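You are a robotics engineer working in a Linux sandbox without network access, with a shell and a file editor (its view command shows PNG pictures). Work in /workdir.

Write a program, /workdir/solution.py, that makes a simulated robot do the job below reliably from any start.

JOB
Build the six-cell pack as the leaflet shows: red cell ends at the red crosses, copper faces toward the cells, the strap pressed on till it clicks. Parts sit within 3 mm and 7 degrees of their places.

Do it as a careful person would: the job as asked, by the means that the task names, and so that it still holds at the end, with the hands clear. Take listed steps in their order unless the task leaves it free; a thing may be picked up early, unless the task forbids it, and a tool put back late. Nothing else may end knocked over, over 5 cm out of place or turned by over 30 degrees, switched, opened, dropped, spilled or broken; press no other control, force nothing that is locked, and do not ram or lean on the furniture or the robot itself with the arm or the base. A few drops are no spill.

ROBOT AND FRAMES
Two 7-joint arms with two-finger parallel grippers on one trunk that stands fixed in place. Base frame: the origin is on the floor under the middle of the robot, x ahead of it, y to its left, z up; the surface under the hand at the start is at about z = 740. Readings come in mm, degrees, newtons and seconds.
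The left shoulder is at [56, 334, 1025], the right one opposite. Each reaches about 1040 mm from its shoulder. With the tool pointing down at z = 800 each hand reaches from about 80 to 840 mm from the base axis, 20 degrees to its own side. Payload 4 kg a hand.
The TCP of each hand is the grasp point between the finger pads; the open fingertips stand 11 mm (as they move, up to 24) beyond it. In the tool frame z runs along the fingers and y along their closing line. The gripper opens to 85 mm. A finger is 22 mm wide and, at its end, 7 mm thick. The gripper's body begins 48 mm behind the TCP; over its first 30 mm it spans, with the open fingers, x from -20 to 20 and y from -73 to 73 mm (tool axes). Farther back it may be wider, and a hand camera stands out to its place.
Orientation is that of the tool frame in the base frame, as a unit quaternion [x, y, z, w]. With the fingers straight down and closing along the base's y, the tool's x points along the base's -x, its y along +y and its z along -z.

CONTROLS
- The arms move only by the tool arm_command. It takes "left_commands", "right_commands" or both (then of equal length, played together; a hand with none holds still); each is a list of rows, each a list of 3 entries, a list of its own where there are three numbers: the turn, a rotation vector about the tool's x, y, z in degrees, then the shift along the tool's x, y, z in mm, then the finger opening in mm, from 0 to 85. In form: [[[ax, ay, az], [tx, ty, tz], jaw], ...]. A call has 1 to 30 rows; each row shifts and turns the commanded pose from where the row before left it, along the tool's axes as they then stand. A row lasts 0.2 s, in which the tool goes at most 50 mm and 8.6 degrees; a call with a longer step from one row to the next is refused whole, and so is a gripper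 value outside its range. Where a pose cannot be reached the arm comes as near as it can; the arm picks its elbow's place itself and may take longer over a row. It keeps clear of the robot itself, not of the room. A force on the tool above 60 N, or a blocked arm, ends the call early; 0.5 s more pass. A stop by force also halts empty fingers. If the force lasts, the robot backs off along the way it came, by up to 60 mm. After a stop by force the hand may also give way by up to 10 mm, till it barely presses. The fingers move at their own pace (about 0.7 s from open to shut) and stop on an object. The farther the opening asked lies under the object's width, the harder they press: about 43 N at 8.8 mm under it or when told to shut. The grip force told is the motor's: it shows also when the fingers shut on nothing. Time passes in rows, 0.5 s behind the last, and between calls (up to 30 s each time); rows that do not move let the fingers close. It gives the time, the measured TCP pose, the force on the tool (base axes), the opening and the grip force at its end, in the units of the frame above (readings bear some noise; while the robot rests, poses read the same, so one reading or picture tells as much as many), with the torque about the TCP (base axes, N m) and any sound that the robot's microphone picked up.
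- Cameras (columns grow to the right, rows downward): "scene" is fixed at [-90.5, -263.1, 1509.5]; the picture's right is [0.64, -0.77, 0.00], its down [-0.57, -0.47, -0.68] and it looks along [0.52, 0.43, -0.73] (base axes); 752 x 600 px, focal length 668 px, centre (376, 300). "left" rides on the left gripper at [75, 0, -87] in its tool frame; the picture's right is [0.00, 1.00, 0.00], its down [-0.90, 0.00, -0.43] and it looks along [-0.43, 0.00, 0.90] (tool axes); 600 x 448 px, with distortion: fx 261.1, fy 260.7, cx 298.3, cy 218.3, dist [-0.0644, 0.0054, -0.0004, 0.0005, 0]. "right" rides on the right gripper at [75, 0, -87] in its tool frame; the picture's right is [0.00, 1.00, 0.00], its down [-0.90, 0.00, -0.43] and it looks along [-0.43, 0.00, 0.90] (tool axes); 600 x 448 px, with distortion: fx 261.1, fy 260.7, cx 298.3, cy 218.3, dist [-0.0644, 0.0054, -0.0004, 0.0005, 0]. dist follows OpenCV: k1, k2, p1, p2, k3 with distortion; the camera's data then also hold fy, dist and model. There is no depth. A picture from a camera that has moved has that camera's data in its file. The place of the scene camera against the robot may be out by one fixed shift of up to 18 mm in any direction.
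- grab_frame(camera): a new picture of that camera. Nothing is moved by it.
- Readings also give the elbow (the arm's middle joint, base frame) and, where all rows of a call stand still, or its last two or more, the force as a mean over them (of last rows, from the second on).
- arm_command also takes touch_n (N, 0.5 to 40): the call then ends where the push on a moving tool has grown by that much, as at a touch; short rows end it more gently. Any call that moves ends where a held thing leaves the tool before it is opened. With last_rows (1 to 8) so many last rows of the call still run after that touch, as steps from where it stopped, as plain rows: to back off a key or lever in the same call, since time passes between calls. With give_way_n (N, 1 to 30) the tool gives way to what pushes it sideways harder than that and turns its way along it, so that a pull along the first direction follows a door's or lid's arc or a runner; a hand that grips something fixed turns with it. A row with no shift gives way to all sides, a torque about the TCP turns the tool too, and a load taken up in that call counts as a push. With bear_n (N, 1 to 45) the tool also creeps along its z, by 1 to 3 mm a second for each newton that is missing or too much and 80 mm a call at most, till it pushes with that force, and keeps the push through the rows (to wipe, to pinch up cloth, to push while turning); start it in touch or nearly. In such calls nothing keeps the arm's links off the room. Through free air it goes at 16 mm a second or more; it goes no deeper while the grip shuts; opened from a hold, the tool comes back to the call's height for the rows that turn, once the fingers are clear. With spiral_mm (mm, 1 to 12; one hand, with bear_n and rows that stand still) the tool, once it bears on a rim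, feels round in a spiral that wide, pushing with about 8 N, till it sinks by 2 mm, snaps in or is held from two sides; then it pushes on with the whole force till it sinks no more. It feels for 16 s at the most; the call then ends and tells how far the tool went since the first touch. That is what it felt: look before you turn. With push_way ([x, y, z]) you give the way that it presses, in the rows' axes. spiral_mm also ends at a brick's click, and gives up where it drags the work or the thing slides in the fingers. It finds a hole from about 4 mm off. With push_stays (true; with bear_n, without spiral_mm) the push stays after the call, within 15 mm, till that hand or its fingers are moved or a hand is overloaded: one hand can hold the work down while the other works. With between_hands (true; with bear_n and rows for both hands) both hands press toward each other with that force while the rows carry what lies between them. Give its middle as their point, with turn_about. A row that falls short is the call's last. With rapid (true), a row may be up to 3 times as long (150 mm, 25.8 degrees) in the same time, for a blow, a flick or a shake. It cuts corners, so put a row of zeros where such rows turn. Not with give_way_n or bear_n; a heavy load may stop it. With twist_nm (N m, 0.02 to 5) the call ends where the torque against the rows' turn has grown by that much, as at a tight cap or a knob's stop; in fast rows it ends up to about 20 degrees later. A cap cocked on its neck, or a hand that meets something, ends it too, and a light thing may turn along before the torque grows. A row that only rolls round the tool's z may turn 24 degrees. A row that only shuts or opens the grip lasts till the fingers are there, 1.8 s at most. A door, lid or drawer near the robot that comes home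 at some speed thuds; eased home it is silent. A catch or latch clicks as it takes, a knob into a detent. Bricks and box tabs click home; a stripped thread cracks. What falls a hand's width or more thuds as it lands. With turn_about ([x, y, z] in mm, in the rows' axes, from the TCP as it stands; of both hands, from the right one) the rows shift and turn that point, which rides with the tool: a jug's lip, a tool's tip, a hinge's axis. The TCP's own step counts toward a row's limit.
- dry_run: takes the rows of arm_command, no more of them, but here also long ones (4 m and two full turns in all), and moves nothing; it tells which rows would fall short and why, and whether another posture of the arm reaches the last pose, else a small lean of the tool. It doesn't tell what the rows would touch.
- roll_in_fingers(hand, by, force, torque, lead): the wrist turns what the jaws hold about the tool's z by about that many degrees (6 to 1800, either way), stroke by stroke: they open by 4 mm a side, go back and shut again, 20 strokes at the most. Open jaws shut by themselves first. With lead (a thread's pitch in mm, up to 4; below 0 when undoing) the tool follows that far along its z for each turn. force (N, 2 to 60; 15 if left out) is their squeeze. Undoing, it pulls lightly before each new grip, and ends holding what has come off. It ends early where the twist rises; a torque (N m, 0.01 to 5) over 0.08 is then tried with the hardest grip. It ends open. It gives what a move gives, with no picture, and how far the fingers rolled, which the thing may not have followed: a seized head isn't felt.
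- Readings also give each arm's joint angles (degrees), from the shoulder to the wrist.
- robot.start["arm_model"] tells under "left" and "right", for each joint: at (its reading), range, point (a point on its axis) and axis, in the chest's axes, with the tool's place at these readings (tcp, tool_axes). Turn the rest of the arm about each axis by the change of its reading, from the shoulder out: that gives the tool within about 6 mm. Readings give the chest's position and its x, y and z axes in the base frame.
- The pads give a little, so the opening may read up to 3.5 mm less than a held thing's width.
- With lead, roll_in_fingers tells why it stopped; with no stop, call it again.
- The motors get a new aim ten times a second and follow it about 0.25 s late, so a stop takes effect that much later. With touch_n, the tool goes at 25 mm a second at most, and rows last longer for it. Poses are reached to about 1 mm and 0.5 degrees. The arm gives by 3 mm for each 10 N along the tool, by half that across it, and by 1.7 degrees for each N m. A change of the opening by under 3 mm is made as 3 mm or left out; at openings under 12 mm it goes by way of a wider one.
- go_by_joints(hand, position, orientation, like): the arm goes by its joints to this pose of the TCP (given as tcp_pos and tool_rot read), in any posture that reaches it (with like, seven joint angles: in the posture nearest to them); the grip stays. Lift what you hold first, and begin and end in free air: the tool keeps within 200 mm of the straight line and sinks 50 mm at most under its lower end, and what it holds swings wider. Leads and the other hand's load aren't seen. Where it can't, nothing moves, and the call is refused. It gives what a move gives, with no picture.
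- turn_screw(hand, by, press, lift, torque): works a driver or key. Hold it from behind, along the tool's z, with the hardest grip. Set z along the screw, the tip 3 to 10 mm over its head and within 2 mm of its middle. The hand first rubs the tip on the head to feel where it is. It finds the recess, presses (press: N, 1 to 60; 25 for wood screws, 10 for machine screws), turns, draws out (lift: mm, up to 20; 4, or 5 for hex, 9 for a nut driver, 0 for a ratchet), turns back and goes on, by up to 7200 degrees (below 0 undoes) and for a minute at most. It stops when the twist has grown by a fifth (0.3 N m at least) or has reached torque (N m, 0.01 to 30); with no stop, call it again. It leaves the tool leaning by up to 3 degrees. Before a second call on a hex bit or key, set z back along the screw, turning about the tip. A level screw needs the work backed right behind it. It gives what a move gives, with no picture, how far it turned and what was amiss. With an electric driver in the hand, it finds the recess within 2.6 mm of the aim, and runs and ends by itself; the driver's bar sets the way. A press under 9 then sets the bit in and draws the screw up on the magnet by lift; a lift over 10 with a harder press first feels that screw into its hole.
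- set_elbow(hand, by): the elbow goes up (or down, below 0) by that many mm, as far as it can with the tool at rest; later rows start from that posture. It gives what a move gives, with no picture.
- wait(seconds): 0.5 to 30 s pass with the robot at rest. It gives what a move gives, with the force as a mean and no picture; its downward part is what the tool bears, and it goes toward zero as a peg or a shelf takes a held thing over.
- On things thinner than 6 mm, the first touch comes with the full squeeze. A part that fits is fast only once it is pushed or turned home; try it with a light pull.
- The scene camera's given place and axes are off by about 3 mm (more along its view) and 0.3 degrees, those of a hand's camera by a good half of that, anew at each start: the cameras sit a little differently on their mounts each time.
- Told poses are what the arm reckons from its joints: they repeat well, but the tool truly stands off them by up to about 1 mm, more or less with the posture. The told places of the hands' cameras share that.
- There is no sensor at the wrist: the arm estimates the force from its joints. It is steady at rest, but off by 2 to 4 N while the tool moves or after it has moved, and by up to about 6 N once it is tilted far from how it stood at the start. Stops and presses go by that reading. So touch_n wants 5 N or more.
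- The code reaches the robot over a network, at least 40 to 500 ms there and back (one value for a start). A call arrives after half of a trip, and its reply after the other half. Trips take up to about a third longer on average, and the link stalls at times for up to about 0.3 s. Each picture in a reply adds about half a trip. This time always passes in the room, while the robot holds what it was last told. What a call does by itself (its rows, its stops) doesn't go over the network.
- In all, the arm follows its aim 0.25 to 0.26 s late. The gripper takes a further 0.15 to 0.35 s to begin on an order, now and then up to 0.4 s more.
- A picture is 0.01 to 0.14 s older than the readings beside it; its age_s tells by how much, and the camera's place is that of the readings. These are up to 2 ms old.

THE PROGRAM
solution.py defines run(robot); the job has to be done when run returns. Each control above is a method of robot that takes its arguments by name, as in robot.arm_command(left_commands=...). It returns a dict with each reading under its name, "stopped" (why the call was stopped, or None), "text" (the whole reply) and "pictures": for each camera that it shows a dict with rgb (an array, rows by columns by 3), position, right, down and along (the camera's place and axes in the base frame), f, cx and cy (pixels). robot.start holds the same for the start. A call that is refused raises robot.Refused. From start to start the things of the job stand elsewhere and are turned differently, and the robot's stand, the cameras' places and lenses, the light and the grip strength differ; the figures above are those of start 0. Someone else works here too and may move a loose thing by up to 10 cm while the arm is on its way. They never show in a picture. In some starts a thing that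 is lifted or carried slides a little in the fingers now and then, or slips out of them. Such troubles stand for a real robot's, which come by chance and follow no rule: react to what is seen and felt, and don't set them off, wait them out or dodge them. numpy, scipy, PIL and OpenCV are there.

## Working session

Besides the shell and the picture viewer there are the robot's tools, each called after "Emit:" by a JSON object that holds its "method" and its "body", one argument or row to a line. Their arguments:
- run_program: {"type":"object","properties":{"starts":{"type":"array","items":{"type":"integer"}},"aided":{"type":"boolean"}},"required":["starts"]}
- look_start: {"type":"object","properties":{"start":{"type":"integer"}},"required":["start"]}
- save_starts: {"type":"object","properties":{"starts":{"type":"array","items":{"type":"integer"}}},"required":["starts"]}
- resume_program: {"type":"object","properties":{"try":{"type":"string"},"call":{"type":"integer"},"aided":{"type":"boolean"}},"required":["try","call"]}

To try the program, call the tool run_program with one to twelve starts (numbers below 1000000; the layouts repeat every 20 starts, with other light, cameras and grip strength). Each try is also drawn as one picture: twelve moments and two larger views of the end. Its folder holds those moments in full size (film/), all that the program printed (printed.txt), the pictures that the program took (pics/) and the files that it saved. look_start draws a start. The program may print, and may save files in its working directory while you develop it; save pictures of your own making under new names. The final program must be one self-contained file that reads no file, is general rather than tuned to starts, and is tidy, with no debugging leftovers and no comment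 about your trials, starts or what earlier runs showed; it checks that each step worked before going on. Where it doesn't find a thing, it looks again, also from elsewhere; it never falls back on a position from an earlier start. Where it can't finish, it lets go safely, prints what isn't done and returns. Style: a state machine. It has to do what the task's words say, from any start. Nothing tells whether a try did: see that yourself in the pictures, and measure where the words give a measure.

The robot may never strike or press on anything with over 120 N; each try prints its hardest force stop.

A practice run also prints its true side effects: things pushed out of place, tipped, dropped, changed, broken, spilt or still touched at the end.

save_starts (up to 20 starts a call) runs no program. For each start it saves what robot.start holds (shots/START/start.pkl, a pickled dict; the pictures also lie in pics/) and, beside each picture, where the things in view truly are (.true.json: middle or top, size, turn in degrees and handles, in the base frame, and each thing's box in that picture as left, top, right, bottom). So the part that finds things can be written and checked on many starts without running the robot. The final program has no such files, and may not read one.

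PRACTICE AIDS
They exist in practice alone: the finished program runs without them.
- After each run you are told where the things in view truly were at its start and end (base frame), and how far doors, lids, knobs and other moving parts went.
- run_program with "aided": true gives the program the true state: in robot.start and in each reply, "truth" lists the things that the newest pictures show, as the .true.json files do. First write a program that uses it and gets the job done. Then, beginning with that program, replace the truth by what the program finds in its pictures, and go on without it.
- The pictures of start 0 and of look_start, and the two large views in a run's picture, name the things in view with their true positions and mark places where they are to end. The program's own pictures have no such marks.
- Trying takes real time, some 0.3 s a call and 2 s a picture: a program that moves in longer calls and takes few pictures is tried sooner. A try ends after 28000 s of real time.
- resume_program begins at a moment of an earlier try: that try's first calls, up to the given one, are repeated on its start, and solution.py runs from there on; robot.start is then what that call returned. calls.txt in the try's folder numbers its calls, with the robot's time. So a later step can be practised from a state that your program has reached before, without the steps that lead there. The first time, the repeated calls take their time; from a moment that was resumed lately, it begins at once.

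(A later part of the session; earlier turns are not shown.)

```bash
cd /workdir && cat src/i_job.py w/dev.py
```

```text
# ---------------------------------------------------------------- the job

class Job:
    """The state machine: each state is a method that gives the next state, or None at the end."""

    SURVEY = ((520, 470, 35), (560, 300, 15), (560, 130, 0), (560, -40, 0), (340, -40, 0), (340, 130, 0),
              (350, 320, 20))                                           # x, y to the arm's side, yaw
    CALIBRATION = ((25, -45, 100, 0, 0), (25, 45, 100, 0, 0), (-15, 0, 90, 0, 25), (0, 30, 105, 90, 0),
                   (0, -30, 105, -90, 0), (-50, 0, 130, 180, 0))        # from the cradle: x, y, z, yaw, lean
    FEELING = ((0, 0), (0, 0), (0.8, 0), (-0.8, 0), (0, 0.7), (0, -0.7), (1.5, 0), (-1.5, 0),
               (0.8, 0.8), (-0.8, -0.8), (0.8, -0.8), (-0.8, 0.8))      # offsets tried at a seat
    MOST_TROUBLES, MOST_MOVES, MOST_SURVEYS = 30, 70, 6
    GOOD_MATCH = 0.62

    def __init__(self, robot):
        self.robot, self.readings = robot, dict(robot.start)
        self.arms = [Arm(robot, self.readings, name) for name in ("right", "left")]
        self.active, self.parked, self.calibrated = None, set(), set()
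        self.bench, self.pack, self.views = None, None, []
        self.loose, self.filled, self.strangers, self.failed_holds = [], [], [], []
        self.move, self.in_hand = None, None
        self.troubles = self.moves = self.surveys = self.inspections = 0

    def run(self):
        state = self.survey
        while state:
            try:
                state = state()
            except (Trouble, self.robot.Refused) as trouble:
                print(f"{state.__name__}: {trouble}")
                self.troubles += 1
                if state == self.finish:
                    break
                state = self.recover if self.troubles < self.MOST_TROUBLES else self.finish
        self.report()

    # ------------------------------------------------------------ moving and looking

    @property
    def known(self):
        return self.loose + ([self.pack] if self.pack else [])

    def route(self, arm, goal):
        """The lowest way to the goal that leaves room all along, else the roomiest; and its room."""
        points = hand_points(self.move.grip.width if arm.held_width else OPEN)
        obstacles = self.known
        if arm.held_width:
            points = np.vstack([points, carry(self.in_hand, np.vstack([self.move.part.shape.core,
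                                                                       self.move.part.shape.corners]))])
            obstacles = [part for part in obstacles if part is not self.move.part]
        terrain = Terrain(self.bench, obstacles) if self.bench else None
        best = (None, -math.inf)
        for legs in arm.routes(goal):
            across = [legs[0][-1]] + sum(legs[1:-1], [])
            poses = [pose for a, b in zip(across, across[1:]) for pose in arm.line(a, b, step=20.0)]
            room = min((min(terrain.room(placed), terrain.above_ground(placed) - 8.0)
                        for placed in (carry(pose, points) for pose in across[:1] + poses)), default=0) if terrain else 99
            if room > best[1]:
                best = (legs, room)
            if room >= 12.0:
                break
        return best

    def go(self, arm, goal):
        for other in self.arms:
            if other is not arm and other not in self.parked:
                self.park(other)
        self.parked.discard(arm)
        self.active = arm
        self.travel(arm, goal)

    def travel(self, arm, goal):
        legs, room = self.route(arm, goal)
        if room < -10.0:
            raise Trouble(f"no way for the {arm.name} hand")
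        poses, last = [], arm.pose
        for leg in legs:
            if len(leg) > 1 or np.abs(twist_of(inverse(last) @ leg[-1])).max() > 0.05:
                poses += leg + leg[-1:]
                last = leg[-1]
        stopped = arm.follow(poses)
        if stopped:
            arm.wait(1.0)
            raise Trouble(stopped)
        if np.abs(twist_of(inverse(goal) @ arm.pose)).max() > 4.0:
            raise Trouble(f"the {arm.name} hand fell short")
        arm.raise_elbow()

    def park(self, arm):
        self.travel(arm, fingers_down(330, arm.side * 520, 1060, arm.side * 5))
        self.parked.add(arm)

    def can_look_from(self, arm, pose, terrain):
        return arm.reaches(pose) and (terrain is None or terrain.room(carry(pose, hand_points(OPEN))) >= 6.0)

    def look_from(self, arm, choices, least=2):
        """A view for each list of tool poses, from the first pose of it that the arm can take."""
        terrain = Terrain(self.bench, self.known) if self.bench else None
        views = []
        for poses in choices:
            pose = next((pose for pose in poses if self.can_look_from(arm, pose, terrain)), None)
            if pose is not None:
                self.go(arm, pose)
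                views.append(arm.look())
        if len(views) < least:
            raise Trouble(f"the {arm.name} hand cannot get a view")
        return views

    def look_around(self, place, height=170.0):
        """Views of a place from three sides, by the arm that suits it."""
        def poses(offset):
            return [shift(*place[:2], TABLE_Z + height + higher) @ turn(z=yaw) @ fingers_down(*offset, 0)
                    for higher in (0, 60) for yaw in (0, 30, -30, 60, -60)]

        def merit(arm):
            return sum(any(map(arm.reaches, poses(offset))) for offset in offsets) + 0.5 * (arm is self.active)

        offsets = ((-10, -85), (-10, 85), (-70, 0))
        return self.look_from(max(self.arms, key=merit), map(poses, offsets))

    def refit_pack(self, views, wobble=FIXED):
        """Corrects the cradle's pose; false, and nothing changed, if it is not where it was."""
        pack = replace(self.pack)
        others = [part for part in self.loose if part is not self.pack]
        share, count = fit(pack, copies(views), others, LEVEL, wobble=wobble)
        if share < 0.55 or count < 40:
            return False
        self.pack.pose = pack.pose
        return True

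    def set_filled(self, seats):
        self.filled = seats
        self.pack.shape = cradle_shape(seats)

    def sits(self, seat, views):
        """Whether the views show a part in this seat, the right way round."""
        rest = Part(cradle_shape([other for other in self.filled if other is not seat]), self.pack.pose)
        part = Part(seat.shape, self.pack.pose @ seat.pose)
        views = copies(views)
        several = len(views) > 1
        share, count = fit(part, views, [rest], (2.0, 2.0, 1.5 if several else 0.3, 1.5, 1.5, 3.0),
                           wobble=STEADY if several else FIXED, reaches=(4, 2.5, 2.5))
        off = twist_of(inverse(self.pack.pose @ seat.pose) @ part.pose)
        return (share > 0.5 and count > 12 and filling(part, views, [rest]) > 0.7 and sense(part, views, [rest]) > -0.3
                and np.linalg.norm(off[:3]) < 2.4 and np.linalg.norm(off[4:]) < 6.0)

    def missing(self, shape):
        return (sum(seat.shape is shape and seat not in self.filled for seat in SEATS)
                - sum(part.shape is shape for part in self.loose))

    def adopt(self, shape, views, least, area=BENCH, thorough=False):
        """Adds the best finds of this shape to the loose parts, as many as are missing."""
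        def allowed(place):
            return self.bench.slopes[self.bench.cells(place)] == 0

        finds = [part for match, part in find(shape, views, self.known, area, thorough, allowed) if match > least
                 and not any(kind is shape and np.linalg.norm(place - part.centre) < 12.0 for kind, place in self.strangers)]
        finds = finds[:self.missing(shape)]
        self.loose += finds
        return finds

    # ------------------------------------------------------------ states that look

    def survey(self):
        """Looks over the whole bench with both hands."""
        self.surveys += 1
        if self.surveys > self.MOST_SURVEYS:
            return self.finish
        self.bench, self.loose, self.views = None, [], []
        aside = 25.0 * ((self.surveys - 1) % 3)
        for arm in sorted(self.arms, key=lambda arm: arm is not self.active):
            self.views += self.look_from(arm, [[fingers_down(x - aside, arm.side * (y + aside), 990, arm.side * (yaw + more))
                                                for more in (0, 20, -20)] for x, y, yaw in self.SURVEY])
        return self.find_cradle

    def find_cradle(self):
        self.bench = Bench(self.views)
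        finds = find(cradle_shape(self.filled), self.views, [], thorough=self.surveys > 1,
                     allowed=lambda place: self.bench.slopes[self.bench.cells(place)] == 0)
        if not finds:
            print("the cradle was not found")
            return self.survey
        self.pack = finds[0][1]
        return self.locate

    def locate(self):
        """Finds the loose parts in the survey, and maps what else stands about."""
        self.loose, self.bench = [], Bench(self.views)
        for shape in (CELL, STRAP) + CONTACTS:
            for thorough in (False, True):
                if self.missing(shape):
                    self.adopt(shape, self.views, 0.45 if thorough else 0.55, thorough=thorough)
        for view in self.views:
            self.bench.learn(view, self.known)
        return self.choose if len(self.calibrated) == len(self.arms) else self.calibrate

    def calibrate(self):
        """Finds how each camera sits on its hand from close views of the cradle's marks."""
        for arm in sorted(set(self.arms) - self.calibrated, key=lambda arm: arm is not self.active):
            centre = shift(*self.pack.pose[:3, 3])
            views = self.look_from(arm, [[centre @ shift(x, y, z + higher) @ turn(z=yaw + more) @ turn(y=-lean)
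                                          @ fingers_down(0, 0, 0) for higher in (0, 40) for more in (0, 25, -25)]
                                         for x, y, z, yaw, lean in self.CALIBRATION])
            pack = replace(self.pack)
            share, _ = fit(pack, copies(views), self.loose, (15.0, 15.0, 0.6, 0.1, 0.1, 10.0), wobble=STEADY,
                           reaches=(9, 6, 4, 2.5, 2.5), camera=arm.camera)
            if share < 0.7:
                print("the cradle is not where it was")
                arm.camera.correction = np.eye(4)
                return self.survey
            self.pack.pose = at_height(pack.pose, TABLE_Z)
            self.calibrated.add(arm)
        return self.locate

    def choose(self):
        """Plans the next move for the first empty seat in the leaflet's order."""
        seat = next((seat for seat in SEATS if seat not in self.filled), None)
        self.move = None
        if seat is None or self.moves >= self.MOST_MOVES:
            return self.finish
        planners = [Planner(self, part) for part in self.loose if part.shape is seat.shape]
        if not planners:
            print(f"a {seat.shape.name} is missing")
            return self.survey

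        def rank(move):
            return move.cost + 0.02 * abs(move.part.centre[1] - move.target[1, 3]) - 100.0 * in_cradle(move.part, self.pack)

        moves = [move for planner in planners for move in [planner.direct(seat, self.pack)] if move]
        if not moves or min(move.cost for move in moves) > 90.0:
            moves = [move for planner in planners for move in [planner.by_stops(seat, self.pack)] if move]
        self.move = min(moves, key=rank, default=None)
        goal = carry(self.pack.pose, seat.centre)
        in_the_way = [part for part in self.loose if part.shape is not seat.shape
                      and in_cradle(part, self.pack) and np.linalg.norm(part.centre - goal) < part.shape.radius + 45.0]
        if self.move is None or self.move.cost > 220.0:
            in_the_way += [part for planner in planners for part in neighbours(planner.part, self.loose, 25.0)]
        for part in in_the_way:
            aside = Planner(self, part).aside()
            if aside and aside.cost < 150.0:
                self.move = aside
                break
        if self.move is None:
            print(f"no grip suits a {seat.shape.name}")
            return self.survey
        self.moves += 1
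        return self.examine

    def examine(self):
        """Looks at the part closely from two sides, the last time from right over its grip."""
        move, part = self.move, self.move.part
        ahead, across = unit(np.cross((0, 0, 1), move.tool[:3, 1])), move.tool[:3, 1] * (1, 1, 0)
        side = 1 if across @ (move.arm.pose[:3, 3] - move.tool[:3, 3]) > 0 else -1
        aside = [shift(*(way * across + forth * ahead + (0, 0, up))) @ move.tool
                 for up in (85, 125, 55) for way, forth in ((70 * side, 20), (-70 * side, 20), (0, 60), (0, -60))]
        over = [shift(*(forth * ahead + (0, 0, up))) @ move.tool for up in (60, 80, 110, 45) for forth in (-15, 0)]
        views = self.look_from(move.arm, (aside, over), least=1)
        before = replace(part)
        others = [other for other in self.known if other is not part]
        if settle(part, views, others, STEADY) < self.GOOD_MATCH:
            print(f"a {part.shape.name} is not where it was")
            part.pose = before.pose
            return self.search
        self.rest_on_ground(part)
        for view in views:
            self.bench.learn(view, self.known)
        planner = Planner(self, part)
        hold = planner.picks.get((move.arm, move.grip))
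        change = twist_of(inverse(before.pose) @ part.pose)
        if hold is None or np.linalg.norm(change[3:]) > 25.0 or np.linalg.norm(change[:3]) > 15.0:
            return self.choose
        move.tool = hold[1]
        return self.grasp

    @staticmethod
    def rest_on_ground(part):
        """Sets a part that was seen nearly level, at the height of the table or a board, exactly there."""
        rest = rests(part.shape)[0][2, 3]
        for ground in (TABLE_Z, TABLE_Z + BOARD_HEIGHT):
            if part.pose[2, 2] > math.cos(math.radians(4.5)) and abs(part.pose[2, 3] - rest - ground) < 3.0:
                level = shift(*part.centre[:2], ground + rest) @ turn(z=heading(part.pose[:3, 0]))
                part.pose = level @ shift(*-part.shape.centre[:2])

    def search(self):
        """Looks for the part of the present move around the place where it was last."""
        part, self.move = self.move.part, None
        if part in self.loose:
            self.loose.remove(part)
        place = part.centre
        views = self.look_around(place)
        if np.linalg.norm(self.pack.centre - place) < 220.0:
            self.refit_pack(views, STEADY)
        seat = next((seat for seat in SEATS if seat not in self.filled), None)
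        if seat.shape is part.shape and seat.shape is not STRAP and self.sits(seat, views):
            self.set_filled(self.filled + [seat])
            return self.choose
        for other in neighbours(part, self.loose, 60.0):
            seen = best_views(views, other.centre, 3)
            if len(seen) > 1 and settle(other, seen, self.known, STEADY) < self.GOOD_MATCH:
                self.loose.remove(other)
        area = (place[0] - 150, place[0] + 150, place[1] - 190, place[1] + 190)
        for shape in (CELL, STRAP) + CONTACTS:
            if self.missing(shape):
                self.adopt(shape, views, self.GOOD_MATCH + 0.05, area, thorough=True)
        if self.missing(part.shape):
            self.strangers = self.strangers[-3:] + [(part.shape, place)]
            return self.survey
        return self.choose

    # ------------------------------------------------------------ states that handle a part

    def grasp(self):
        move, arm, part = self.move, self.move.arm, self.move.part
        opening = move.grip.width + 6.0 if in_cradle(part, self.pack) and part.shape is CELL else move.grip.opening
        lowest = carry(move.tool, pad_points(move.grip.width))[:, 2].min()
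        clear = carry(part.pose, part.shape.corners)[:, 2].max() - lowest + 6.0
        self.failed_holds.append((part, arm, move.grip))
        arm.jaw = opening
        if arm.move(shift(z=clear + 20.0) @ move.tool, 15.0, rest=0) or arm.move(shift(z=clear) @ move.tool, 6.0):
            raise Trouble("the hand was stopped over the part")
        if arm.feel_to(move.tool, 3.0) > 3.0:
            raise Trouble("the fingers came down on something")
        if arm.reading("force")[2] > Arm.TOUCH:
            arm.rise(1.5)
        arm.set_jaw(0.0)
        arm.wait()
        if not -3.5 < arm.width - move.grip.width < 2.5:
            arm.set_jaw(opening)
            raise Trouble(f"the fingers missed the {part.shape.name}")
        self.failed_holds.pop()
        arm.held_width = arm.width
        x, _, z, _, pitch, _ = twist_of(inverse(arm.pose) @ part.pose @ move.grip.tool)
        self.in_hand = nudge((x, 0, z, 0, pitch, 0)) @ inverse(move.grip.tool)
        if arm.rise(clear + 6.0, 8.0):
            arm.wait(1.0)
        return self.insert if move.seat else self.set_down

    def measure_held(self, view, others, sure_of_depth=True):
        """Corrects the held part's pose in the hand from a view; true if it has slid."""
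        part, tool = self.move.part, view.tool
        part.pose = tool @ self.in_hand
        trial = replace(part)
        share, _ = fit(trial, [view], others, (3.0, 0.3, 0.3, 0.3, 1.0, 1.0), tool)
        slid = share < 0.6 or np.linalg.norm(trial.centre - part.centre) > 2.8 and sure_of_depth
        if slid:
            for sunk, pitch in itertools.product((0, 5, 10), (0, 12, -12, 28, -28)):
                guess = Part(part.shape, tool @ shift(z=sunk + 15) @ turn(y=pitch) @ shift(z=-15) @ self.in_hand)
                match, _ = fit(guess, [view], others, (6.0, 0.5, 5.0, 1.0, 12.0, 2.0), tool, reaches=(10, 6, 4, 2.5))
                if match > share + 0.02 or (sunk, pitch) == (0, 0):
                    share, trial = match, guess
            if share < 0.45:
                raise Trouble(f"the {part.shape.name} is not seen in the hand")
        part.pose = level_cell(trial.pose) if part.shape is CELL else trial.pose
        self.in_hand = inverse(tool) @ part.pose
        return slid

    def set_down(self):
        """Puts the held part on the table, to take it anew from there."""
        move, arm, part = self.move, self.move.arm, self.move.part
        self.go(arm, shift(z=35.0) @ move.target @ inverse(self.in_hand))
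        self.measure_held(arm.look(), [])
        tool = move.target @ inverse(self.in_hand)
        arm.move(shift(z=15.0) @ tool, 8.0)
        arm.feel_to(shift(z=-6.0) @ tool)
        part.pose = arm.pose @ self.in_hand
        self.let_go(arm, move.grip.opening)
        part.pose = move.target
        return self.choose

    def let_go(self, arm, opening):
        if arm.reading("force")[2] > Arm.TOUCH:
            arm.rise(0.2 * arm.reading("force")[2])
        arm.set_jaw(opening)
        arm.follow([], rest=2)
        arm.rise(12.0, 4.0)
        arm.rise(33.0, 15.0)
        arm.jaw = OPEN

    def insert(self):
        """Brings the held part over its seat, aims by one view of both, and lowers it in."""
        move, arm, part = self.move, self.move.arm, self.move.part
        seat = inverse(self.pack.pose) @ move.target
        hover, rim = {CELL: (34.0, 12.0), STRAP: (22.0, 10.0)}.get(part.shape, (42.0, RIM - FLOOR))
        self.go(arm, shift(z=hover) @ move.target @ inverse(self.in_hand))
        for attempt, offset in enumerate(self.FEELING):
            if attempt < 2 or attempt % 3 == 0:
                view = arm.look()
                self.measure_held(view, [], sure_of_depth=attempt == 0)
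                if not self.refit_pack([view]):
                    return self.follow_cradle
                if part.shape in CONTACTS and sense(part, [view]) < -0.3:
                    return self.turn_round
            tool = self.pack.pose @ shift(*offset) @ seat @ inverse(self.in_hand)
            if not arm.reaches(tool) or tool[2, 2] > -0.93:
                return self.put_back
            if attempt == 0:
                arm.move(shift(z=hover - 4.0) @ tool, 4.0)
            gap = self.lower(arm, tool, rim)
            if gap < (4.5 if part.shape is STRAP else 2.2):
                return self.press if part.shape is STRAP else self.release
            if attempt == 0 and abs(gap - rim) < 4.0 and part.shape in CONTACTS:
                self.in_hand = shift(z=gap - rim) @ self.in_hand
            arm.rise(6.0, 3.0)
        return self.put_back

    @staticmethod
    def lower(arm, tool, rim):
        """Goes down to the tool's pose in stages, each correcting the last; gives the gap left at a touch."""
        for height in (rim + 10.0, rim + 2.5):
            if arm.pose[2, 3] - tool[2, 3] > height + 1.5 and arm.feel_to(shift(z=height) @ tool, 3.0) > 1.5:
                return arm.pose[2, 3] - tool[2, 3]
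        return arm.feel_to(shift(z=-3.0) @ tool, 1.5) - 3.0

    def turn_round(self):
        """The held part shows its other face than was thought: it is taken anew."""
        self.in_hand = self.in_hand @ turn(z=180)
        self.move.grip = replace(self.move.grip, tool=turn(z=180) @ self.move.grip.tool)
        return self.put_back

    def put_back(self):
        """Sets the held part down on a free spot, standing as it does in the hand."""
        move, arm = self.move, self.move.arm
        arm.rise(25.0)
        planner = Planner(self, move.part)
        grip = Grip(inverse(self.in_hand), move.grip.width, False)
        spots = [(arm.strain(tool) - planner.terrain.room(carry(tool, hand_points(grip.opening))), rest)
                 for rest, _ in planner.stops() for tool in [rest @ grip.tool] if tool[2, 2] < -0.5]
        cost, move.target = min(spots, key=lambda spot: spot[0], default=(math.inf, None))
        if cost == math.inf:
            raise Trouble("no free spot for the held part")
        move.seat = None
        return self.set_down

    def follow_cradle(self):
        """The cradle is not where it was: the part is set down and the bench looked over."""
        print("the cradle is not where it was")
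        self.put_back()()
        return self.survey

    def press(self):
        """Presses the strap down till it clicks."""
        arm = self.move.arm
        for force in (20.0, 32.0, 45.0):
            arm.follow([], rest=10, bear_n=force)
            if "snap" in self.readings["text"] or "click" in self.readings["text"]:
                return self.release
        raise Trouble("the strap did not click")

    def release(self):
        move, arm = self.move, self.move.arm
        move.part.pose = arm.pose @ self.in_hand
        self.let_go(arm, move.grip.width + 6.0)
        return self.verify

    def verify(self):
        move, arm = self.move, self.move.arm
        arm.rise(15.0)
        view = arm.look()
        self.loose.remove(move.part)
        self.set_filled(self.filled + [move.seat])
        if not (self.refit_pack([view]) and self.sits(move.seat, [view])):
            print(f"the {move.part.shape.name} is not seen in its seat")
            self.set_filled(self.filled[:-1])
            return self.search
        print(f"{len(self.filled)} of {len(SEATS)}: {move.part.shape.name} seated")
        return self.choose

    # ------------------------------------------------------------ states that end a trouble or the job

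    def recover(self):
        """Frees the hand, then looks again."""
        arm, move = self.active, self.move
        if arm is None:
            return self.survey
        holding, arm.held_width = arm.held_width, None
        arm.wait(1.0)
        if holding:
            move.part.pose = arm.pose @ self.in_hand
            if arm.width > holding - 4.0:
                arm.feel_to(shift(z=-150.0) @ arm.pose, 3.0)
                move.part.pose = arm.pose @ self.in_hand
                self.let_go(arm, move.grip.width + 6.0)
        if arm.pose[2, 3] < TABLE_Z + 90.0:
            arm.rise(50.0)
        arm.set_jaw(OPEN)
        return self.search if move and self.bench else self.survey

    def finish(self):
        if self.active and self.active.held_width:
            self.recover()
        for arm in self.arms:
            if arm not in self.parked:
                self.park(arm)

    def report(self):
        empty = [seat.shape.name for seat in SEATS if seat not in self.filled]
        print(f"not done: {', '.join(empty)}" if empty else "the pack is built")


def run(robot):
    Job(robot).run()


# ================= development logging (not part of the final file)
import pickle, time, os, traceback
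np.set_printoptions(suppress=True, precision=2, linewidth=170)
_J = [None]; _N = [0]; _T0 = time.process_time()
def _log(*a):
    j = _J[0]
    print('[%6.1f c%.0f]' % (j.readings.get('clock', 0) if j else 0, time.process_time() - _T0), *a, flush=True)
_flog = open('log.txt', 'w')
def _dbg(*a):
    j = _J[0]
    print('[%6.1f]' % (j.readings.get('clock', 0) if j else 0), *a, file=_flog, flush=True)
def _look(self):
    self.wait()
    picture = self.robot.grab_frame(camera=self.name)["pictures"][self.name]
    j = _J[0]; _N[0] += 1
    pic = dict(picture); pic['rgb'] = cv2.imencode('.png', picture['rgb'])[1]
    pickle.dump(dict(pic=pic, pose=self.pose, w=self.width, hand=self.name, corr=self.camera.correction, casts=list(self.camera.casts), state=j._state,
                     pack=j.pack.pose if j.pack else None, filled=[SEATS.index(s) for s in j.filled], loose=[(p.shape.name, p.pose) for p in j.loose],
                     in_hand=j.in_hand, part=(j.move.part.shape.name, j.move.part.pose) if j.move else None), open('v%03d.pkl' % _N[0], 'wb'))
    _dbg('  view', _N[0], self.name, self.pose[:3, 3], 'yaw %.0f' % (heading(self.pose[:3, 1]) - 90), 'q7 %.0f' % self.reading('joint angles')[6])
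    return View(self.camera, picture, self.pose, self.width)
Arm.look = _look
def _wrap_state(name):
    f = getattr(Job, name)
    def g(self):
        self._state = name; _dbg('STATE', name)
        try:
            r = f(self)
        except Trouble as t:
            _dbg('  TROUBLE', name, t); raise
        m = self.move
        if name == 'choose' and m:
            _dbg('  move', m.part.shape.name, m.part.centre, 'tilt %.0f' % angle_between(m.part.pose[:3, 2], [0, 0, 1]), m.arm.name, 'grip', grips(m.part.shape).index(m.grip),
                 'cost %.0f' % m.cost, 'seat %d' % SEATS.index(m.seat) if m.seat else 'STOP %s up %.1f' % (m.target[:3, 3], m.target[2, 2]))
        if name == 'locate':
            _dbg('  loose', [(p.shape.name[:3], p.centre.round().astype(int).tolist()) for p in self.loose], 'pack', twist_of(self.pack.pose))
        if name == 'calibrate':
            _dbg('  cam', [twist_of(a.camera.correction) for a in self.arms])
        return r
    g.__name__ = name
    setattr(Job, name, g)
for _n in ('survey find_cradle locate calibrate choose examine search grasp set_down insert turn_round put_back follow_cradle press release verify recover finish inspect').split():
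    if hasattr(Job, _n): _wrap_state(_n)
_fit = fit
def fit(part, views, *a, **k):
    p0 = part.pose.copy(); c0 = part.centre
    r = _fit(part, views, *a, **k)
    if _J[0]._state not in ('locate', 'find_cradle'):
        _dbg('    fit', part.shape.name, len(views), '%.2f %d' % r, 'at', part.centre, 'd', part.centre - c0, rotation_vector(part.pose @ inverse(p0)))
    return r
_find = find
def find(shape, *a, **k):
    r = _find(shape, *a, **k)
    _dbg('    find', shape.name, [('%.2f' % m, p.centre.round().astype(int).tolist()) for m, p in r])
    return r
_sense = sense
def sense(part, views, *a):
    r = _sense(part, views, *a)
    if _J[0]._state not in ('locate', 'find_cradle'): _dbg('    sense %.2f' % r)
    return r
_feel = Arm.feel_to
def _feel_to(self, goal, step=2.0):
    r = _feel(self, goal, step)
    _dbg('    feel off', self.pose[:3, 3] - goal[:3, 3], 'rot', rotation_vector(self.pose @ inverse(goal)), 'F', np.array(self.reading('force')), 'w %.1f' % self.width)
    return r
Arm.feel_to = _feel_to
_note = Arm.note
def _note2(self, reply):
    heard = [l for l in reply['text'].split('\n') if 'heard' in l]
    if reply['stopped'] or heard: _dbg('    stopped:', reply['stopped'], heard, 'w', reply[self.name + '_gripper_width'], 'F', reply[self.name + '_force'])
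    return _note(self, reply)
Arm.note = _note2
_route = Job.route
def _route2(self, arm, goal):
    r = _route(self, arm, goal)
    if r[1] < 12: _dbg('    route room', r[1], arm.name, arm.pose[:3, 3], goal[:3, 3])
    return r
Job.route = _route2
_print = print
def run(robot):
    j = Job(robot); _J[0] = j; j._state = ''
    try:
        j.run()
    except Exception:
        traceback.print_exc(file=_flog); print(traceback.format_exc()[-700:])
    _log('end', 'pictures', _N[0], 'troubles', j.troubles, 'moves', j.moves)
```

Emit:
{"method": "run_program", "body": {
  "starts": [1]
}}

```text
start 1: the program ran to its end; ended at 1073 s after 684 calls; force stops 0; side effects: none; picture: runs/009_start1/film.png
truly, at the start (base frame, mm): green cell middle [384.0, 116.0, 759.0], turned -90.0 degrees; green cell middle [384.0, 70.0, 759.0], turned -90.0 degrees; green cell middle [384.0, 24.0, 759.0], turned -90.0 degrees; green cell middle [384.0, -22.0, 759.0], turned -90.0 degrees; green cell middle [383.0, -68.0, 759.0], turned -90.0 degrees; green cell middle [383.0, -111.0, 759.0], turned -90.0 degrees; cell link middle [334.0, 221.0, 758.0], turned -66.0 degrees; cell link middle [295.0, 148.0, 758.0], turned -148.0 degrees; cell link middle [508.0, 214.0, 766.0], turned 47.0 degrees; cell link middle [495.0, 158.0, 766.0], turned 171.0 degrees; cell link middle [341.0, -231.0, 758.0], turned -50.0 degrees; red terminal middle [505.0, -242.0, 759.0], turned 4.0 degrees; black terminal middle [584.0, -102.0, 759.0], turned -20.0 degrees; cell strap middle [325.0, -10.0, 749.0], turned -90.0 degrees; aerial tube middle [486.0, 289.0, 797.0], turned -90.0 degrees; tall blue damper stay middle [550.0, 291.0, 774.0], turned -90.0 degrees
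truly, at the end (base frame, mm): green cell middle [514.0, -43.0, 756.0], turned -90.0 degrees; green cell middle [512.0, 64.0, 756.0], turned 92.0 degrees; green cell middle [512.0, 38.0, 756.0], turned -89.0 degrees; green cell middle [514.0, -2.0, 775.0], turned -89.0 degrees; green cell middle [513.0, 11.0, 756.0], turned 91.0 degrees; green cell middle [513.0, -16.0, 756.0], turned -89.0 degrees; cell link middle [334.0, 221.0, 758.0], turned -66.0 degrees; cell link middle [295.0, 148.0, 758.0], turned -148.0 degrees; cell link middle [508.0, 214.0, 766.0], turned 47.0 degrees; cell link middle [495.0, 158.0, 766.0], turned 171.0 degrees; cell link middle [341.0, -231.0, 758.0], turned -50.0 degrees; red terminal middle [505.0, -242.0, 759.0], turned 4.0 degrees; black terminal middle [584.0, -102.0, 759.0], turned -20.0 degrees; cell strap middle [325.0, -10.0, 749.0], turned -90.0 degrees; white lamp lens middle [358.0, -551.0, 746.0], turned -90.0 degrees; pack strap middle [338.0, 503.0, 749.0], turned -90.0 degrees
1 of 14: cell seated
2 of 14: cell seated
the cell is not seen in its seat
the cell is not seen in its seat
insert: the cell is not seen in the hand
insert: the cell is not seen in the hand
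insert: the cell is not seen in the hand
a cell is missing
a cell is missing
not done: cell, cell, cell, link, link, link, link, link, black terminal, red terminal, strap
[1073.3 c120] end pictures 151 troubles 3 moves 9
```

```bash
cd /workdir; ls runs/009_start1 | head -20; wc -l runs/009_start1/log.txt; head -230 runs/009_start1/log.txt | cut -c1-260
```

```text
calls.txt
film
film.png
log.txt
pics
printed.txt
solution.py
v001.pkl
v002.pkl
v003.pkl
v004.pkl
v005.pkl
v006.pkl
v007.pkl
v008.pkl
v009.pkl
v010.pkl
v011.pkl
v012.pkl
v013.pkl
672 runs/009_start1/log.txt
[   0.0] STATE survey
[  14.8]   view 1 right [ 519.9 -470.6  990.1] yaw -35 q7 161
[  18.1]   view 2 right [ 560.4 -299.7  989.4] yaw -15 q7 157
[  21.1]   view 3 right [ 560.  -129.7  990.7] yaw -0 q7 152
[  24.3]   view 4 right [558.8  39.9 990.4] yaw 0 q7 139
[  27.6]   view 5 right [340.3  40.  989.4] yaw 0 q7 120
[  30.8]   view 6 right [ 338.9 -130.2  990.1] yaw -0 q7 141
[  33.9]   view 7 right [ 349.6 -319.4  990.4] yaw -20 q7 158
[  57.1]   view 8 left [520.2 469.5 990.5] yaw 35 q7 151
[  60.3]   view 9 left [559.4 299.9 990. ] yaw 15 q7 148
[  63.5]   view 10 left [560.5 130.2 990.3] yaw 0 q7 144
[  66.6]   view 11 left [559.5 -39.8 989.8] yaw 0 q7 133
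[  69.9]   view 12 left [340.4 -39.2 989.2] yaw 0 q7 112
[  72.9]   view 13 left [339.6 129.4 990.1] yaw 0 q7 136
[  76.1]   view 14 left [350.  320.2 989.9] yaw 20 q7 157
[  76.1] STATE find_cradle
[  76.1]     find cradle [('0.86', [513, -10, 758])]
[  76.1] STATE locate
[  76.1]     find cell [('0.70', [385, -111, 758]), ('0.68', [385, 115, 759]), ('0.66', [386, -69, 757]), ('0.64', [385, 70, 759]), ('0.63', [384, 23, 759]), ('0.63', [385, -23, 757])]
[  76.1]     find strap [('1.00', [325, -10, 749])]
[  76.1]     find link [('0.94', [333, 220, 757]), ('0.93', [342, -231, 758]), ('0.92', [294, 148, 757]), ('0.87', [507, 213, 765]), ('0.85', [494, 158, 765])]
[  76.1]     find red terminal [('0.86', [506, -243, 757]), ('0.60', [563, 350, 769]), ('0.51', [548, 347, 771]), ('0.43', [525, 350, 769]), ('0.33', [479, 350, 760]), ('0.31', [387, 285, 751])]
[  76.1]     find black terminal [('0.87', [585, -103, 758]), ('0.41', [321, 370, 751])]
[  76.1]   loose [('cel', [385, -111, 758]), ('cel', [385, 115, 759]), ('cel', [386, -69, 757]), ('cel', [385, 70, 759]), ('cel', [384, 23, 759]), ('cel', [385, -23, 757]), ('str', [325, -10, 749]), ('lin', [333, 220, 757]), ('lin', [342, -231, 758]), ('lin', 
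[  76.1] STATE calibrate
[  90.6]   view 15 left [537.4 -55.  838.9] yaw 0 q7 128
[  93.4]   view 16 left [537.8  34.1 839.3] yaw -0 q7 132
[  97.1]   view 17 left [498.3  -9.4 827.5] yaw -0 q7 97
[ 102.2]   view 18 left [511.9  20.1 843.9] yaw -270 q7 57
[ 108.9]   view 19 left [513.  -39.7 844.4] yaw -90 q7 -104
[ 113.4]   view 20 left [462.6 -10.2 868.2] yaw -180 q7 -24
[ 113.4]     fit cradle 6 0.93 2385 at [510.88 -10.72 757.96] d [-1.73 -0.63  0.29] [-0.02  0.01 -0.15]
[ 133.6]   view 21 right [535.2 -55.4 839.8] yaw -0 q7 140
[ 136.5]   view 22 right [535.2  34.3 840.5] yaw 0 q7 135
[ 139.3]   view 23 right [496.5 -10.3 829.9] yaw -0 q7 105
[ 151.6]   view 24 right [510.7  19.2 845.1] yaw -270 q7 -114
[ 158.3]   view 25 right [510.5 -41.6 845.2] yaw -90 q7 42
[ 162.8]   view 26 right [461.2 -10.  870. ] yaw -180 q7 -38
[ 162.8]     fit cradle 6 0.89 2309 at [512.58 -10.38 759.14] d [1.7  0.34 0.14] [-0.03 -0.02  0.19]
[ 162.8]   cam [array([-1.81, -1.61, -2.55,  0.12,  0.06,  0.06]), array([-1.12, -0.61, -0.55, -0.18,  0.02,  0.04])]
[ 162.8] STATE locate
[ 162.8]     find cell [('0.79', [382, -112, 759]), ('0.74', [383, 115, 759]), ('0.71', [382, -70, 759]), ('0.70', [383, 22, 759]), ('0.68', [383, -24, 759]), ('0.66', [384, 69, 759])]
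[ 162.8]     find strap [('1.00', [323, -11, 750])]
[ 162.8]     find link [('0.94', [333, 220, 757]), ('0.94', [340, -232, 758]), ('0.92', [294, 147, 758]), ('0.88', [507, 212, 766]), ('0.85', [494, 158, 766])]
[ 162.8]     find red terminal [('0.86', [504, -243, 759]), ('0.52', [546, 347, 772]), ('0.46', [392, 355, 750]), ('0.33', [479, 349, 761]), ('0.32', [386, 282, 755])]
[ 162.8]     find black terminal [('0.90', [583, -104, 759]), ('0.36', [314, 357, 777])]
[ 162.8]   loose [('cel', [382, -112, 759]), ('cel', [383, 115, 759]), ('cel', [382, -70, 759]), ('cel', [383, 22, 759]), ('cel', [383, -24, 759]), ('cel', [384, 69, 759]), ('str', [323, -11, 750]), ('lin', [333, 220, 757]), ('lin', [340, -232, 758]), ('lin', 
[ 162.8] STATE choose
[ 162.8]   move cell [383.51  68.63 758.91] tilt 0 right grip 0 cost 4 seat 0
[ 162.8] STATE examine
[ 175.0]   view 27 right [453.5  88.1 861.3] yaw -90 q7 30
[ 177.7]   view 28 right [383.6  53.6 836.1] yaw -90 q7 25
[ 177.7]     fit cell 2 0.89 109 at [383.21  69.05 758.16] d [-0.31  0.42 -0.75] [-0.34  4.9  -2.09]
[ 177.7]     sense 1.38
[ 177.7]     fit cell 2 0.91 109 at [383.22  69.   758.11] d [ 0.01 -0.05 -0.05] [-0.05  0.64 -0.34]
[ 177.7] STATE grasp
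[ 183.0]     feel off [ 0.19 -0.02 -0.7 ] rot [-0.07 -0.32 -0.49] F [ 0.  -2.1  0.6] w 58.5
[ 187.8] STATE insert
[ 195.2]   view 29 right [512.3  56.4 807.5] yaw -270 q7 -116
[ 195.2]     fit cell 1 1.00 40 at [512.25  57.19 789.99] d [-0.    0.22  0.01] [-0.    0.04 -0.6 ]
[ 195.2]     fit cradle 1 1.00 208 at [512.21 -10.43 759.17] d [-0.37 -0.05  0.17] [ 0.01  0.   -0.06]
[ 197.6]     feel off [ 0.69 -0.18  0.41] rot [-0.    0.03  0.01] F [-0.4 -1.7  0.3] w 43.7
[ 198.8]     feel off [-0.21  0.02 -0.59] rot [-0.    0.03  0.01] F [-1.1 -1.8  1.1] w 43.7
[ 201.8]     feel off [-0.11 -0.18  2.41] rot [-0.08 -0.05  0.01] F [-0.7 -1.3  4.2] w 43.7
[ 201.8] STATE release
[ 207.1] STATE verify
[ 209.4]   view 30 right [511.9  56.2 831.8] yaw -269 q7 -116
[ 209.4]     fit cradle 1 0.96 241 at [511.85 -12.03 759.11] d [-0.36 -1.6  -0.06] [ 0.   -0.    0.33]
[ 209.4]     fit cell 1 0.66 23 at [511.7   54.88 756.62] d [ 0.29 -0.09  0.  ] [-0.   -0.19  1.62]
[ 209.4]     sense 0.81
[ 209.4] STATE choose
[ 209.4]   move cell [382.69  22.4  758.84] tilt 0 right grip 0 cost 3 seat 1
[ 209.4] STATE examine
[ 216.7]   view 31 right [452.6  41.4 861.6] yaw -90 q7 34
[ 219.5]   view 32 right [382.3   7.5 836.1] yaw -90 q7 28
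[ 219.5]     fit cell 2 0.89 108 at [383.37  22.86 758.69] d [ 0.68  0.46 -0.15] [ 0.69  4.41 -1.54]
[ 219.5]     sense 1.38
[ 219.5]     fit cell 2 0.91 111 at [383.39  22.87 758.72] d [0.03 0.01 0.03] [ 0.46 -0.12 -0.04]
[ 219.5] STATE grasp
[ 225.2]     feel off [-0.09  0.43  0.13] rot [ 0.24  0.08 -0.18] F [ 0.8 -1.3  0.1] w 58.5
[ 229.9] STATE insert
[ 232.6]   view 33 right [511.6  28.3 808.7] yaw -90 q7 39
[ 232.6]     fit cell 1 0.90 35 at [511.52  28.74 790.49] d [-0.01  0.66 -0.01] [0.   0.02 0.28]
[ 232.6]     fit cradle 1 0.97 197 at [511.74 -12.03 759.18] d [-0.11 -0.    0.06] [-0.02 -0.   -0.  ]
[ 235.1]     feel off [0.17 0.48 0.13] rot [ 0.1   0.17 -0.08] F [ 0.8 -2.   0.3] w 43.3
[ 236.3]     feel off [-0.33 -0.52 -0.37] rot [-0.23 -0.31  0.41] F [ 0.7 -0.5 -0.5] w 43.3
[ 239.3]     feel off [0.57 0.78 2.83] rot [ 0.01 -0.07 -0.16] F [-0.5 -3.4  3.4] w 43.3
[ 239.3] STATE release
[ 244.3] STATE verify
[ 246.6]   view 34 right [511.6  29.  832.5] yaw -90 q7 39
[ 246.6]     fit cradle 1 0.94 317 at [511.9  -12.13 759.13] d [ 0.16 -0.1  -0.05] [ 0.01 -0.01 -0.01]
[ 246.6]     fit cell 1 0.79 27 at [511.39  29.16 756.62] d [-0.26  1.09 -0.01] [ 0.01 -0.06 -0.16]
[ 246.6]     sense 0.80
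[ 246.6] STATE choose
[ 246.6]   move cell [382.4  -69.5  759.31] tilt 0 right grip 0 cost 3 seat 2
[ 246.6] STATE examine
[ 249.9]   view 35 right [452.  -49.8 861.8] yaw -90 q7 40
[ 252.6]   view 36 right [382.6 -84.6 836. ] yaw -90 q7 36
[ 252.6]     fit cell 2 0.88 106 at [382.8  -69.18 758.52] d [ 0.4   0.32 -0.8 ] [ 0.22  4.87 -2.4 ]
[ 252.6]     sense 1.38
[ 252.6]     fit cell 2 0.88 107 at [382.81 -69.26 758.35] d [ 0.01 -0.08 -0.17] [ 0.16 -0.35  0.24]
[ 252.6] STATE grasp
[ 257.9]     feel off [0.29 0.36 0.13] rot [-0.16  0.    0.12] F [-0.7 -1.6  0.4] w 58.1
[ 262.5] STATE insert
[ 269.9]   view 37 right [511.3   1.2 808.2] yaw -269 q7 -107
[ 269.9]     fit cell 1 0.54 22 at [511.33  -0.2  790.48] d [ 0.04 -1.77 -0.02] [-0.01  0.01 -0.15]
[ 269.9]     fit cell 1 0.62 26 at [511.38   0.72 789.07] d [ 0.09 -0.84 -1.43] [-0.21 -0.01 -0.24]
[ 269.9]     fit cell 1 0.57 23 at [511.31   0.57 789.26] d [ 0.   -0.43 -1.23] [-0.1  -0.01 -0.22]
[ 269.9]     fit cell 1 0.60 24 at [511.31   0.72 789.06] d [ 0.02 -1.4  -1.57] [-0.17 -0.01 -0.23]
[ 269.9]     fit cell 1 0.57 23 at [511.31   0.36 789.54] d [-0.    0.1  -1.13] [-0.06 -0.01 -0.2 ]
[ 269.9]     fit cell 1 0.60 24 at [511.31   0.72 789.06] d [ 0.02 -2.08 -1.91] [-0.23 -0.01 -0.23]
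[ 269.9]     fit cell 1 0.59 24 at [511.3    2.45 786.61] d [0.   0.87 1.11] [ 0.01  0.01 -0.26]
[ 269.9]     fit cell 1 0.60 24 at [511.29   2.19 786.94] d [-0.01  1.18  1.44] [ 0.15  0.01 -0.22]
[ 269.9]     fit cell 1 0.57 23 at [511.29   2.4  786.68] d [-0.    0.26  1.05] [ 0.07  0.01 -0.25]
[ 269.9]     fit cell 1 0.60 24 at [511.29   1.95 787.26] d [-0.02  1.68  1.59] [ 0.18  0.01 -0.2 ]
[ 269.9]     fit cell 1 0.57 23 at [511.29   2.39 786.69] d [ 0.   -0.42  0.72] [ 0.02  0.01 -0.25]
[ 269.9]     fit cell 1 0.55 23 at [511.27   4.05 784.35] d [-0.03  2.46  3.85] [ 0.69  0.06 -0.36]
[ 269.9]     fit cell 1 0.53 21 at [511.27   4.13 784.02] d [-0.04  3.11  3.53] [ 0.35  0.11 -0.65]
[ 269.9]     fit cell 1 0.51 21 at [511.27   4.24 783.82] d [-0.02  2.09  3.19] [ 0.25  0.12 -0.7 ]
[ 269.9]     fit cell 1 0.55 22 at [511.27   3.96 784.4 ] d [-0.04  3.67  3.73] [ 0.41  0.07 -0.36]
[ 269.9]     fit cell 1 0.53 21 at [511.27   4.23 783.84] d [-0.02  1.41  2.87] [ 0.21  0.12 -0.69]
[ 269.9]     fit cradle 1 0.96 259 at [511.86 -12.   759.14] d [-0.04  0.13  0.02] [ 0.03 -0.01  0.03]
[ 272.6]     feel off [ 0.07 -0.07 -0.18] rot [ 0.38  0.24 -0.55] F [-0.8 -2.   0.8] w 43.3
[ 273.8]     feel off [0.37 0.13 0.12] rot [-0.1  -0.24  0.02] F [ 0.1 -2.1  0.8] w 43.3
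[ 276.8]     feel off [0.17 0.23 1.62] rot [-0.02 -0.33  0.02] F [-0.8 -1.4  3.1] w 43.3
[ 276.8] STATE release
[ 281.7] STATE verify
[ 284.1]   view 38 right [511.    2.  832.6] yaw -269 q7 -108
[ 284.1]     fit cradle 1 0.96 297 at [511.61 -12.42 759.2 ] d [-0.25 -0.42  0.06] [ 0.02 -0.    0.1 ]
[ 284.1]     fit cell 1 0.31 11 at [511.79   1.07 756.71] d [ 0.29  0.1  -0.  ] [0.   0.04 0.26]
[ 284.1] STATE search
[ 293.9]   view 39 right [502.5 -83.2 910.5] yaw 0 q7 127
[ 297.0]   view 40 right [501.3  86.8 910.4] yaw 0 q7 119
[ 299.9]   view 41 right [442.5   1.4 909.6] yaw 0 q7 116
[ 299.9]     fit cradle 3 0.49 544 at [512.12 -12.54 759.57] d [ 0.51 -0.12  0.37] [-0.03  0.06 -0.04]
[ 299.9]     fit cell 3 0.51 75 at [511.98   0.86 757.03] d [ 0.49 -0.11  0.32] [-0.01  0.1  -0.26]
[ 299.9]     sense 1.04
[ 299.9] STATE choose
[ 299.9]   move cell [ 382.17 -111.94  759.44] tilt 0 right grip 0 cost 3 seat 3
[ 299.9] STATE examine
[ 305.1]   view 42 right [452.  -91.6 861.6] yaw -90 q7 47
[ 307.9]   view 43 right [ 382.3 -127.5  836.1] yaw -90 q7 44
[ 307.9]     fit cell 2 0.91 110 at [ 382.67 -111.4   759.1 ] d [ 0.5   0.54 -0.34] [-0.24  4.54 -2.31]
[ 307.9]     sense 1.39
[ 307.9]     fit cell 2 0.91 109 at [ 382.69 -111.41  759.09] d [ 0.02 -0.01 -0.01] [-0.1   0.11  0.08]
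[ 307.9] STATE grasp
[ 313.8]     feel off [0.85 0.17 0.3 ] rot [-0.09  0.05 -0.01] F [ 0.3 -1.6 -0.4] w 58.1
[ 318.2] STATE insert
[ 320.9]   view 44 right [511.2 -25.8 808.2] yaw -90 q7 46
[ 320.9]     fit cell 1 0.92 35 at [511.1  -25.4  790.37] d [-0.    0.42 -0.01] [-0.   -0.05 -0.8 ]
[ 320.9]     fit cradle 1 0.68 141 at [512.1  -10.86 759.25] d [0.49 1.56 0.05] [-0.06  0.   -0.17]
[ 323.7]     feel off [0.07 0.74 0.15] rot [-0.15 -0.21  0.34] F [-0.8 -1.8 -0.5] w 44.0
[ 324.9]     feel off [-0.53 -0.36  0.25] rot [-0.15 -0.05 -0.22] F [-1.2 -1.6 -0.6] w 44.0
[ 324.9]     stopped: stopped in row 12 (right hand): the force on the tool changed by as much as was asked; the commanded pose now lies on the row's line, as far along as the tool got [] w 44.0 F [-1.2, -1.7, 0.6]
[ 329.2]     feel off [ 0.57 -0.36  3.65] rot [0.09 0.2  0.18] F [-1.3 -1.3  0.2] w 44.0
[ 329.2] STATE release
[ 334.5] STATE verify
[ 336.8]   view 45 right [512.4 -24.6 834.7] yaw -89 q7 47
[ 336.8]     fit cradle 1 0.04 11 at [513.29 -22.64 759.16] d [  1.19 -11.77  -0.09] [-0.01  0.03 -4.17]
[ 336.8] STATE search
[ 341.4]   view 46 right [ 502.5 -108.9  910.4] yaw -0 q7 129
[ 344.8]   view 47 right [501.9  60.2 910.3] yaw 0 q7 120
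[ 347.5]   view 48 right [442.3 -24.2 909.7] yaw -0 q7 118
[ 347.5]     fit cradle 3 0.04 34 at [516.65 -13.96 759.32] d [ 4.55 -3.09  0.07] [-0.    0.03 -2.91]
[ 347.5]     fit cell 3 0.21 38 at [509.08 -26.82 756.39] d [-3.09 -2.78 -0.32] [-0.07  0.    1.55]
[ 347.5]     fit black terminal 3 0.98 192 at [ 584.54 -103.06  759.38] d [1.36 0.55 0.35] [-0.38  0.41  0.87]
[ 347.5]     sense 0.18
[ 347.5]     fit black terminal 3 0.98 193 at [ 584.54 -103.04  759.41] d [-0.01  0.02  0.04] [0.   0.1  0.03]
[ 347.5]     find cell []
[ 347.5] STATE survey
[ 352.9]   view 49 right [ 496.4 -494.4  990.9] yaw -35 q7 150
[ 356.0]   view 50 right [ 534.8 -325.1  989.9] yaw -15 q7 146
[ 359.4]   view 51 right [ 535.6 -154.7  990. ] yaw -0 q7 140
[ 362.4]   view 52 right [535.2  14.5 990.1] yaw -0 q7 128
[ 365.7]   view 53 right [315.   14.3 990.3] yaw -0 q7 107
[ 368.8]   view 54 right [ 315.4 -154.9  989.5] yaw 0 q7 138
[ 371.9]   view 55 right [ 325.  -345.3  990.5] yaw -20 q7 165
[ 393.1]   view 56 left [494.6 495.5 988.6] yaw 35 q7 169
[ 396.4]   view 57 left [534.8 324.5 990.4] yaw 15 q7 165
[ 399.5]   view 58 left [534.9 155.2 990.5] yaw -0 q7 157
[ 402.6]   view 59 left [535.9 -14.7 989.9] yaw 0 q7 141
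[ 405.9]   view 60 left [315.  -13.9 990.2] yaw -0 q7 123
[ 409.0]   view 61 left [314.8 154.9 990.4] yaw -0 q7 145
[ 412.1]   view 62 left [323.9 344.7 989.4] yaw 20 q7 163
[ 412.1] STATE find_cradle
[ 412.1]     find cradle [('0.76', [511, -12, 758]), ('0.33', [673, -26, 759])]
[ 412.1] STATE locate
[ 412.1]     find cell [('0.79', [382, -23, 759]), ('0.74', [382, 115, 760])]
[ 412.1]     find cell [('0.36', [514, -414, 750])]
[ 412.1]     find strap [('0.99', [324, -11, 750])]
[ 412.1]     find link [('0.94', [494, 157, 766]), ('0.93', [333, 219, 758]), ('0.93', [294, 147, 758]), ('0.93', [507, 212, 766]), ('0.85', [340, -232, 759])]
[ 412.1]     find red terminal [('0.87', [504, -243, 759]), ('0.53', [556, 346, 773]), ('0.37', [388, 288, 757]), ('0.34', [388, 347, 758]), ('0.32', [479, 345, 761])]
[ 412.1]     find black terminal [('0.88', [583, -104, 760]), ('0.58', [322, 367, 752]), ('0.34', [185, -500, 771]), ('0.32', [181, -419, 743])]
[ 412.1]   loose [('cel', [382, -23, 759]), ('cel', [382, 115, 760]), ('str', [324, -11, 750]), ('lin', [494, 157, 766]), ('lin', [333, 219, 758]), ('lin', [294, 147, 758]), ('lin', [507, 212, 766]), ('lin', [340, -232, 759]), ('red', [504, -243, 759]), ('bla'
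[ 412.1] STATE choose
[ 412.1]   move cell [382.01 114.57 759.64] tilt 0 left grip 0 cost 10 seat 3
[ 412.1] STATE examine
[ 434.1]   view 63 left [312.9 135.6 861.9] yaw -90 q7 -115
[ 436.9]   view 64 left [381.6  99.4 837. ] yaw -90 q7 -110
[ 436.9]     fit cell 2 0.90 106 at [382.8  114.93 757.77] d [ 0.79  0.36 -1.87] [ 0.35 -1.39  0.59]
[ 436.9]     sense 1.39
[ 436.9]     fit cell 2 0.90 108 at [382.69 114.79 757.39] d [-0.11 -0.15 -0.38] [ 0.4   1.23 -0.48]
[ 436.9] STATE grasp
[ 442.4]     feel off [ 0.61 -0.39  0.23] rot [-0.   -0.16 -0.05] F [ 1.9 -0.7  0.5] w 58.5
[ 446.8] STATE insert
[ 449.7]   view 65 left [511.  -25.3 807.2] yaw -90 q7 -116
[ 449.7]     fit cell 1 0.45 18 at [511.08 -23.92 789.69] d [-0.02  1.09 -0.01] [ 0.  0. -0.]
[ 449.7]     fit cell 1 0.45 18 at [511.07 -24.38 789.12] d [-0.02  0.64 -0.58] [ 0.25  0.03 -0.02]
[ 449.7]     fit cell 1 0.42 17 at [511.09 -23.77 789.81] d [-0.01  0.74 -0.01] [0.04 0.04 0.07]
[ 449.7]     fit cell 1 0.46 18 at [511.09 -24.12 789.39] d [-0.01  1.42 -0.31] [0.1  0.03 0.03]
[ 449.7]     fit cell 1 0.44 17 at [511.08 -23.49 790.15] d [-0.    0.39  0.02] [0.02 0.04 0.1 ]
[ 449.7]     fit cell 1 0.46 18 at [511.09 -24.27 789.22] d [-0.01  1.95 -0.64] [0.15 0.03 0.02]
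[ 449.7]     fit cell 1 0.38 15 at [511.13 -26.5  786.45] d [ 0.   -1.48  1.75] [-0.18  0.05  0.3 ]
[ 449.7]     fit cell 1 0.38 15 at [511.13 -26.36 786.64] d [ 0.01 -1.85  1.83] [-0.21  0.05  0.29]
[ 449.7]     fit cell 1 0.38 15 at [511.13 -26.63 786.3 ] d [ 0.   -1.08  1.6 ] [-0.15  0.05  0.3 ]
[ 449.7]     fit cell 1 0.38 15 at [511.12 -26.1  786.96] d [ 0.01 -2.23  1.83] [-0.23  0.04  0.24]
[ 449.7]     fit cell 1 0.40 16 at [511.13 -26.74 786.16] d [-0.   -0.51  1.3 ] [-0.11  0.06  0.35]
[ 449.7]     fit cell 1 0.38 16 at [511.18 -29.2  783.23] d [ 0.03 -4.18  3.53] [-0.5   0.04  0.25]
[ 449.7]     fit cell 1 0.37 15 at [511.17 -29.21 783.24] d [ 0.02 -4.71  3.43] [-0.46  0.04  0.24]
[ 449.7]     fit cell 1 0.38 15 at [511.18 -29.65 782.74] d [ 0.02 -4.11  3.04] [-0.4   0.03  0.22]
[ 449.7]     fit cell 1 0.38 15 at [511.16 -28.79 783.73] d [ 0.02 -4.91  3.61] [-0.48  0.04  0.28]
[ 449.7]     fit cell 1 0.38 15 at [511.18 -29.78 782.58] d [ 0.01 -3.56  2.72] [-0.35  0.04  0.25]
[ 449.7]     fit cradle 1 0.88 164 at [510.48 -10.92 758.4 ] d [-0.53  0.86 -0.01] [-0.02  0.   -0.16]
[ 452.4]     feel off [0.11 0.23 0.92] rot [ 0.01 -0.25  0.04] F [0.6 0.  0.4] w 42.9
[ 452.4]     stopped: stopped in row 3 (left hand): the force on the tool changed by as much as was asked; the commanded pose now lies on the row's line, as far along as the tool got [] w 42.9 F [0.9, 0.4, 0.3]
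[ 454.7]     feel off [ 0.21 -0.17  8.42] rot [ 0.01 -0.09  0.04] F [0.8 0.2 0.2] w 42.9
[ 457.0]   view 66 left [510.3 -25.  802.5] yaw -90 q7 -116
[ 457.0]     fit cell 1 0.51 20 at [510.37 -24.09 784.42] d [ 0.   -0.01 -0.  ] [-0.    0.01  0.06]
[ 457.0]     fit cell 1 0.51 20 at [510.38 -24.49 784.01] d [ 0.01 -0.41 -0.41] [-0.08  0.06  0.16]
[ 457.0]     fit cell 1 0.47 19 at [510.37 -23.93 784.64] d [ 0.   -0.47 -0.04] [-0.03  0.05  0.11]
```

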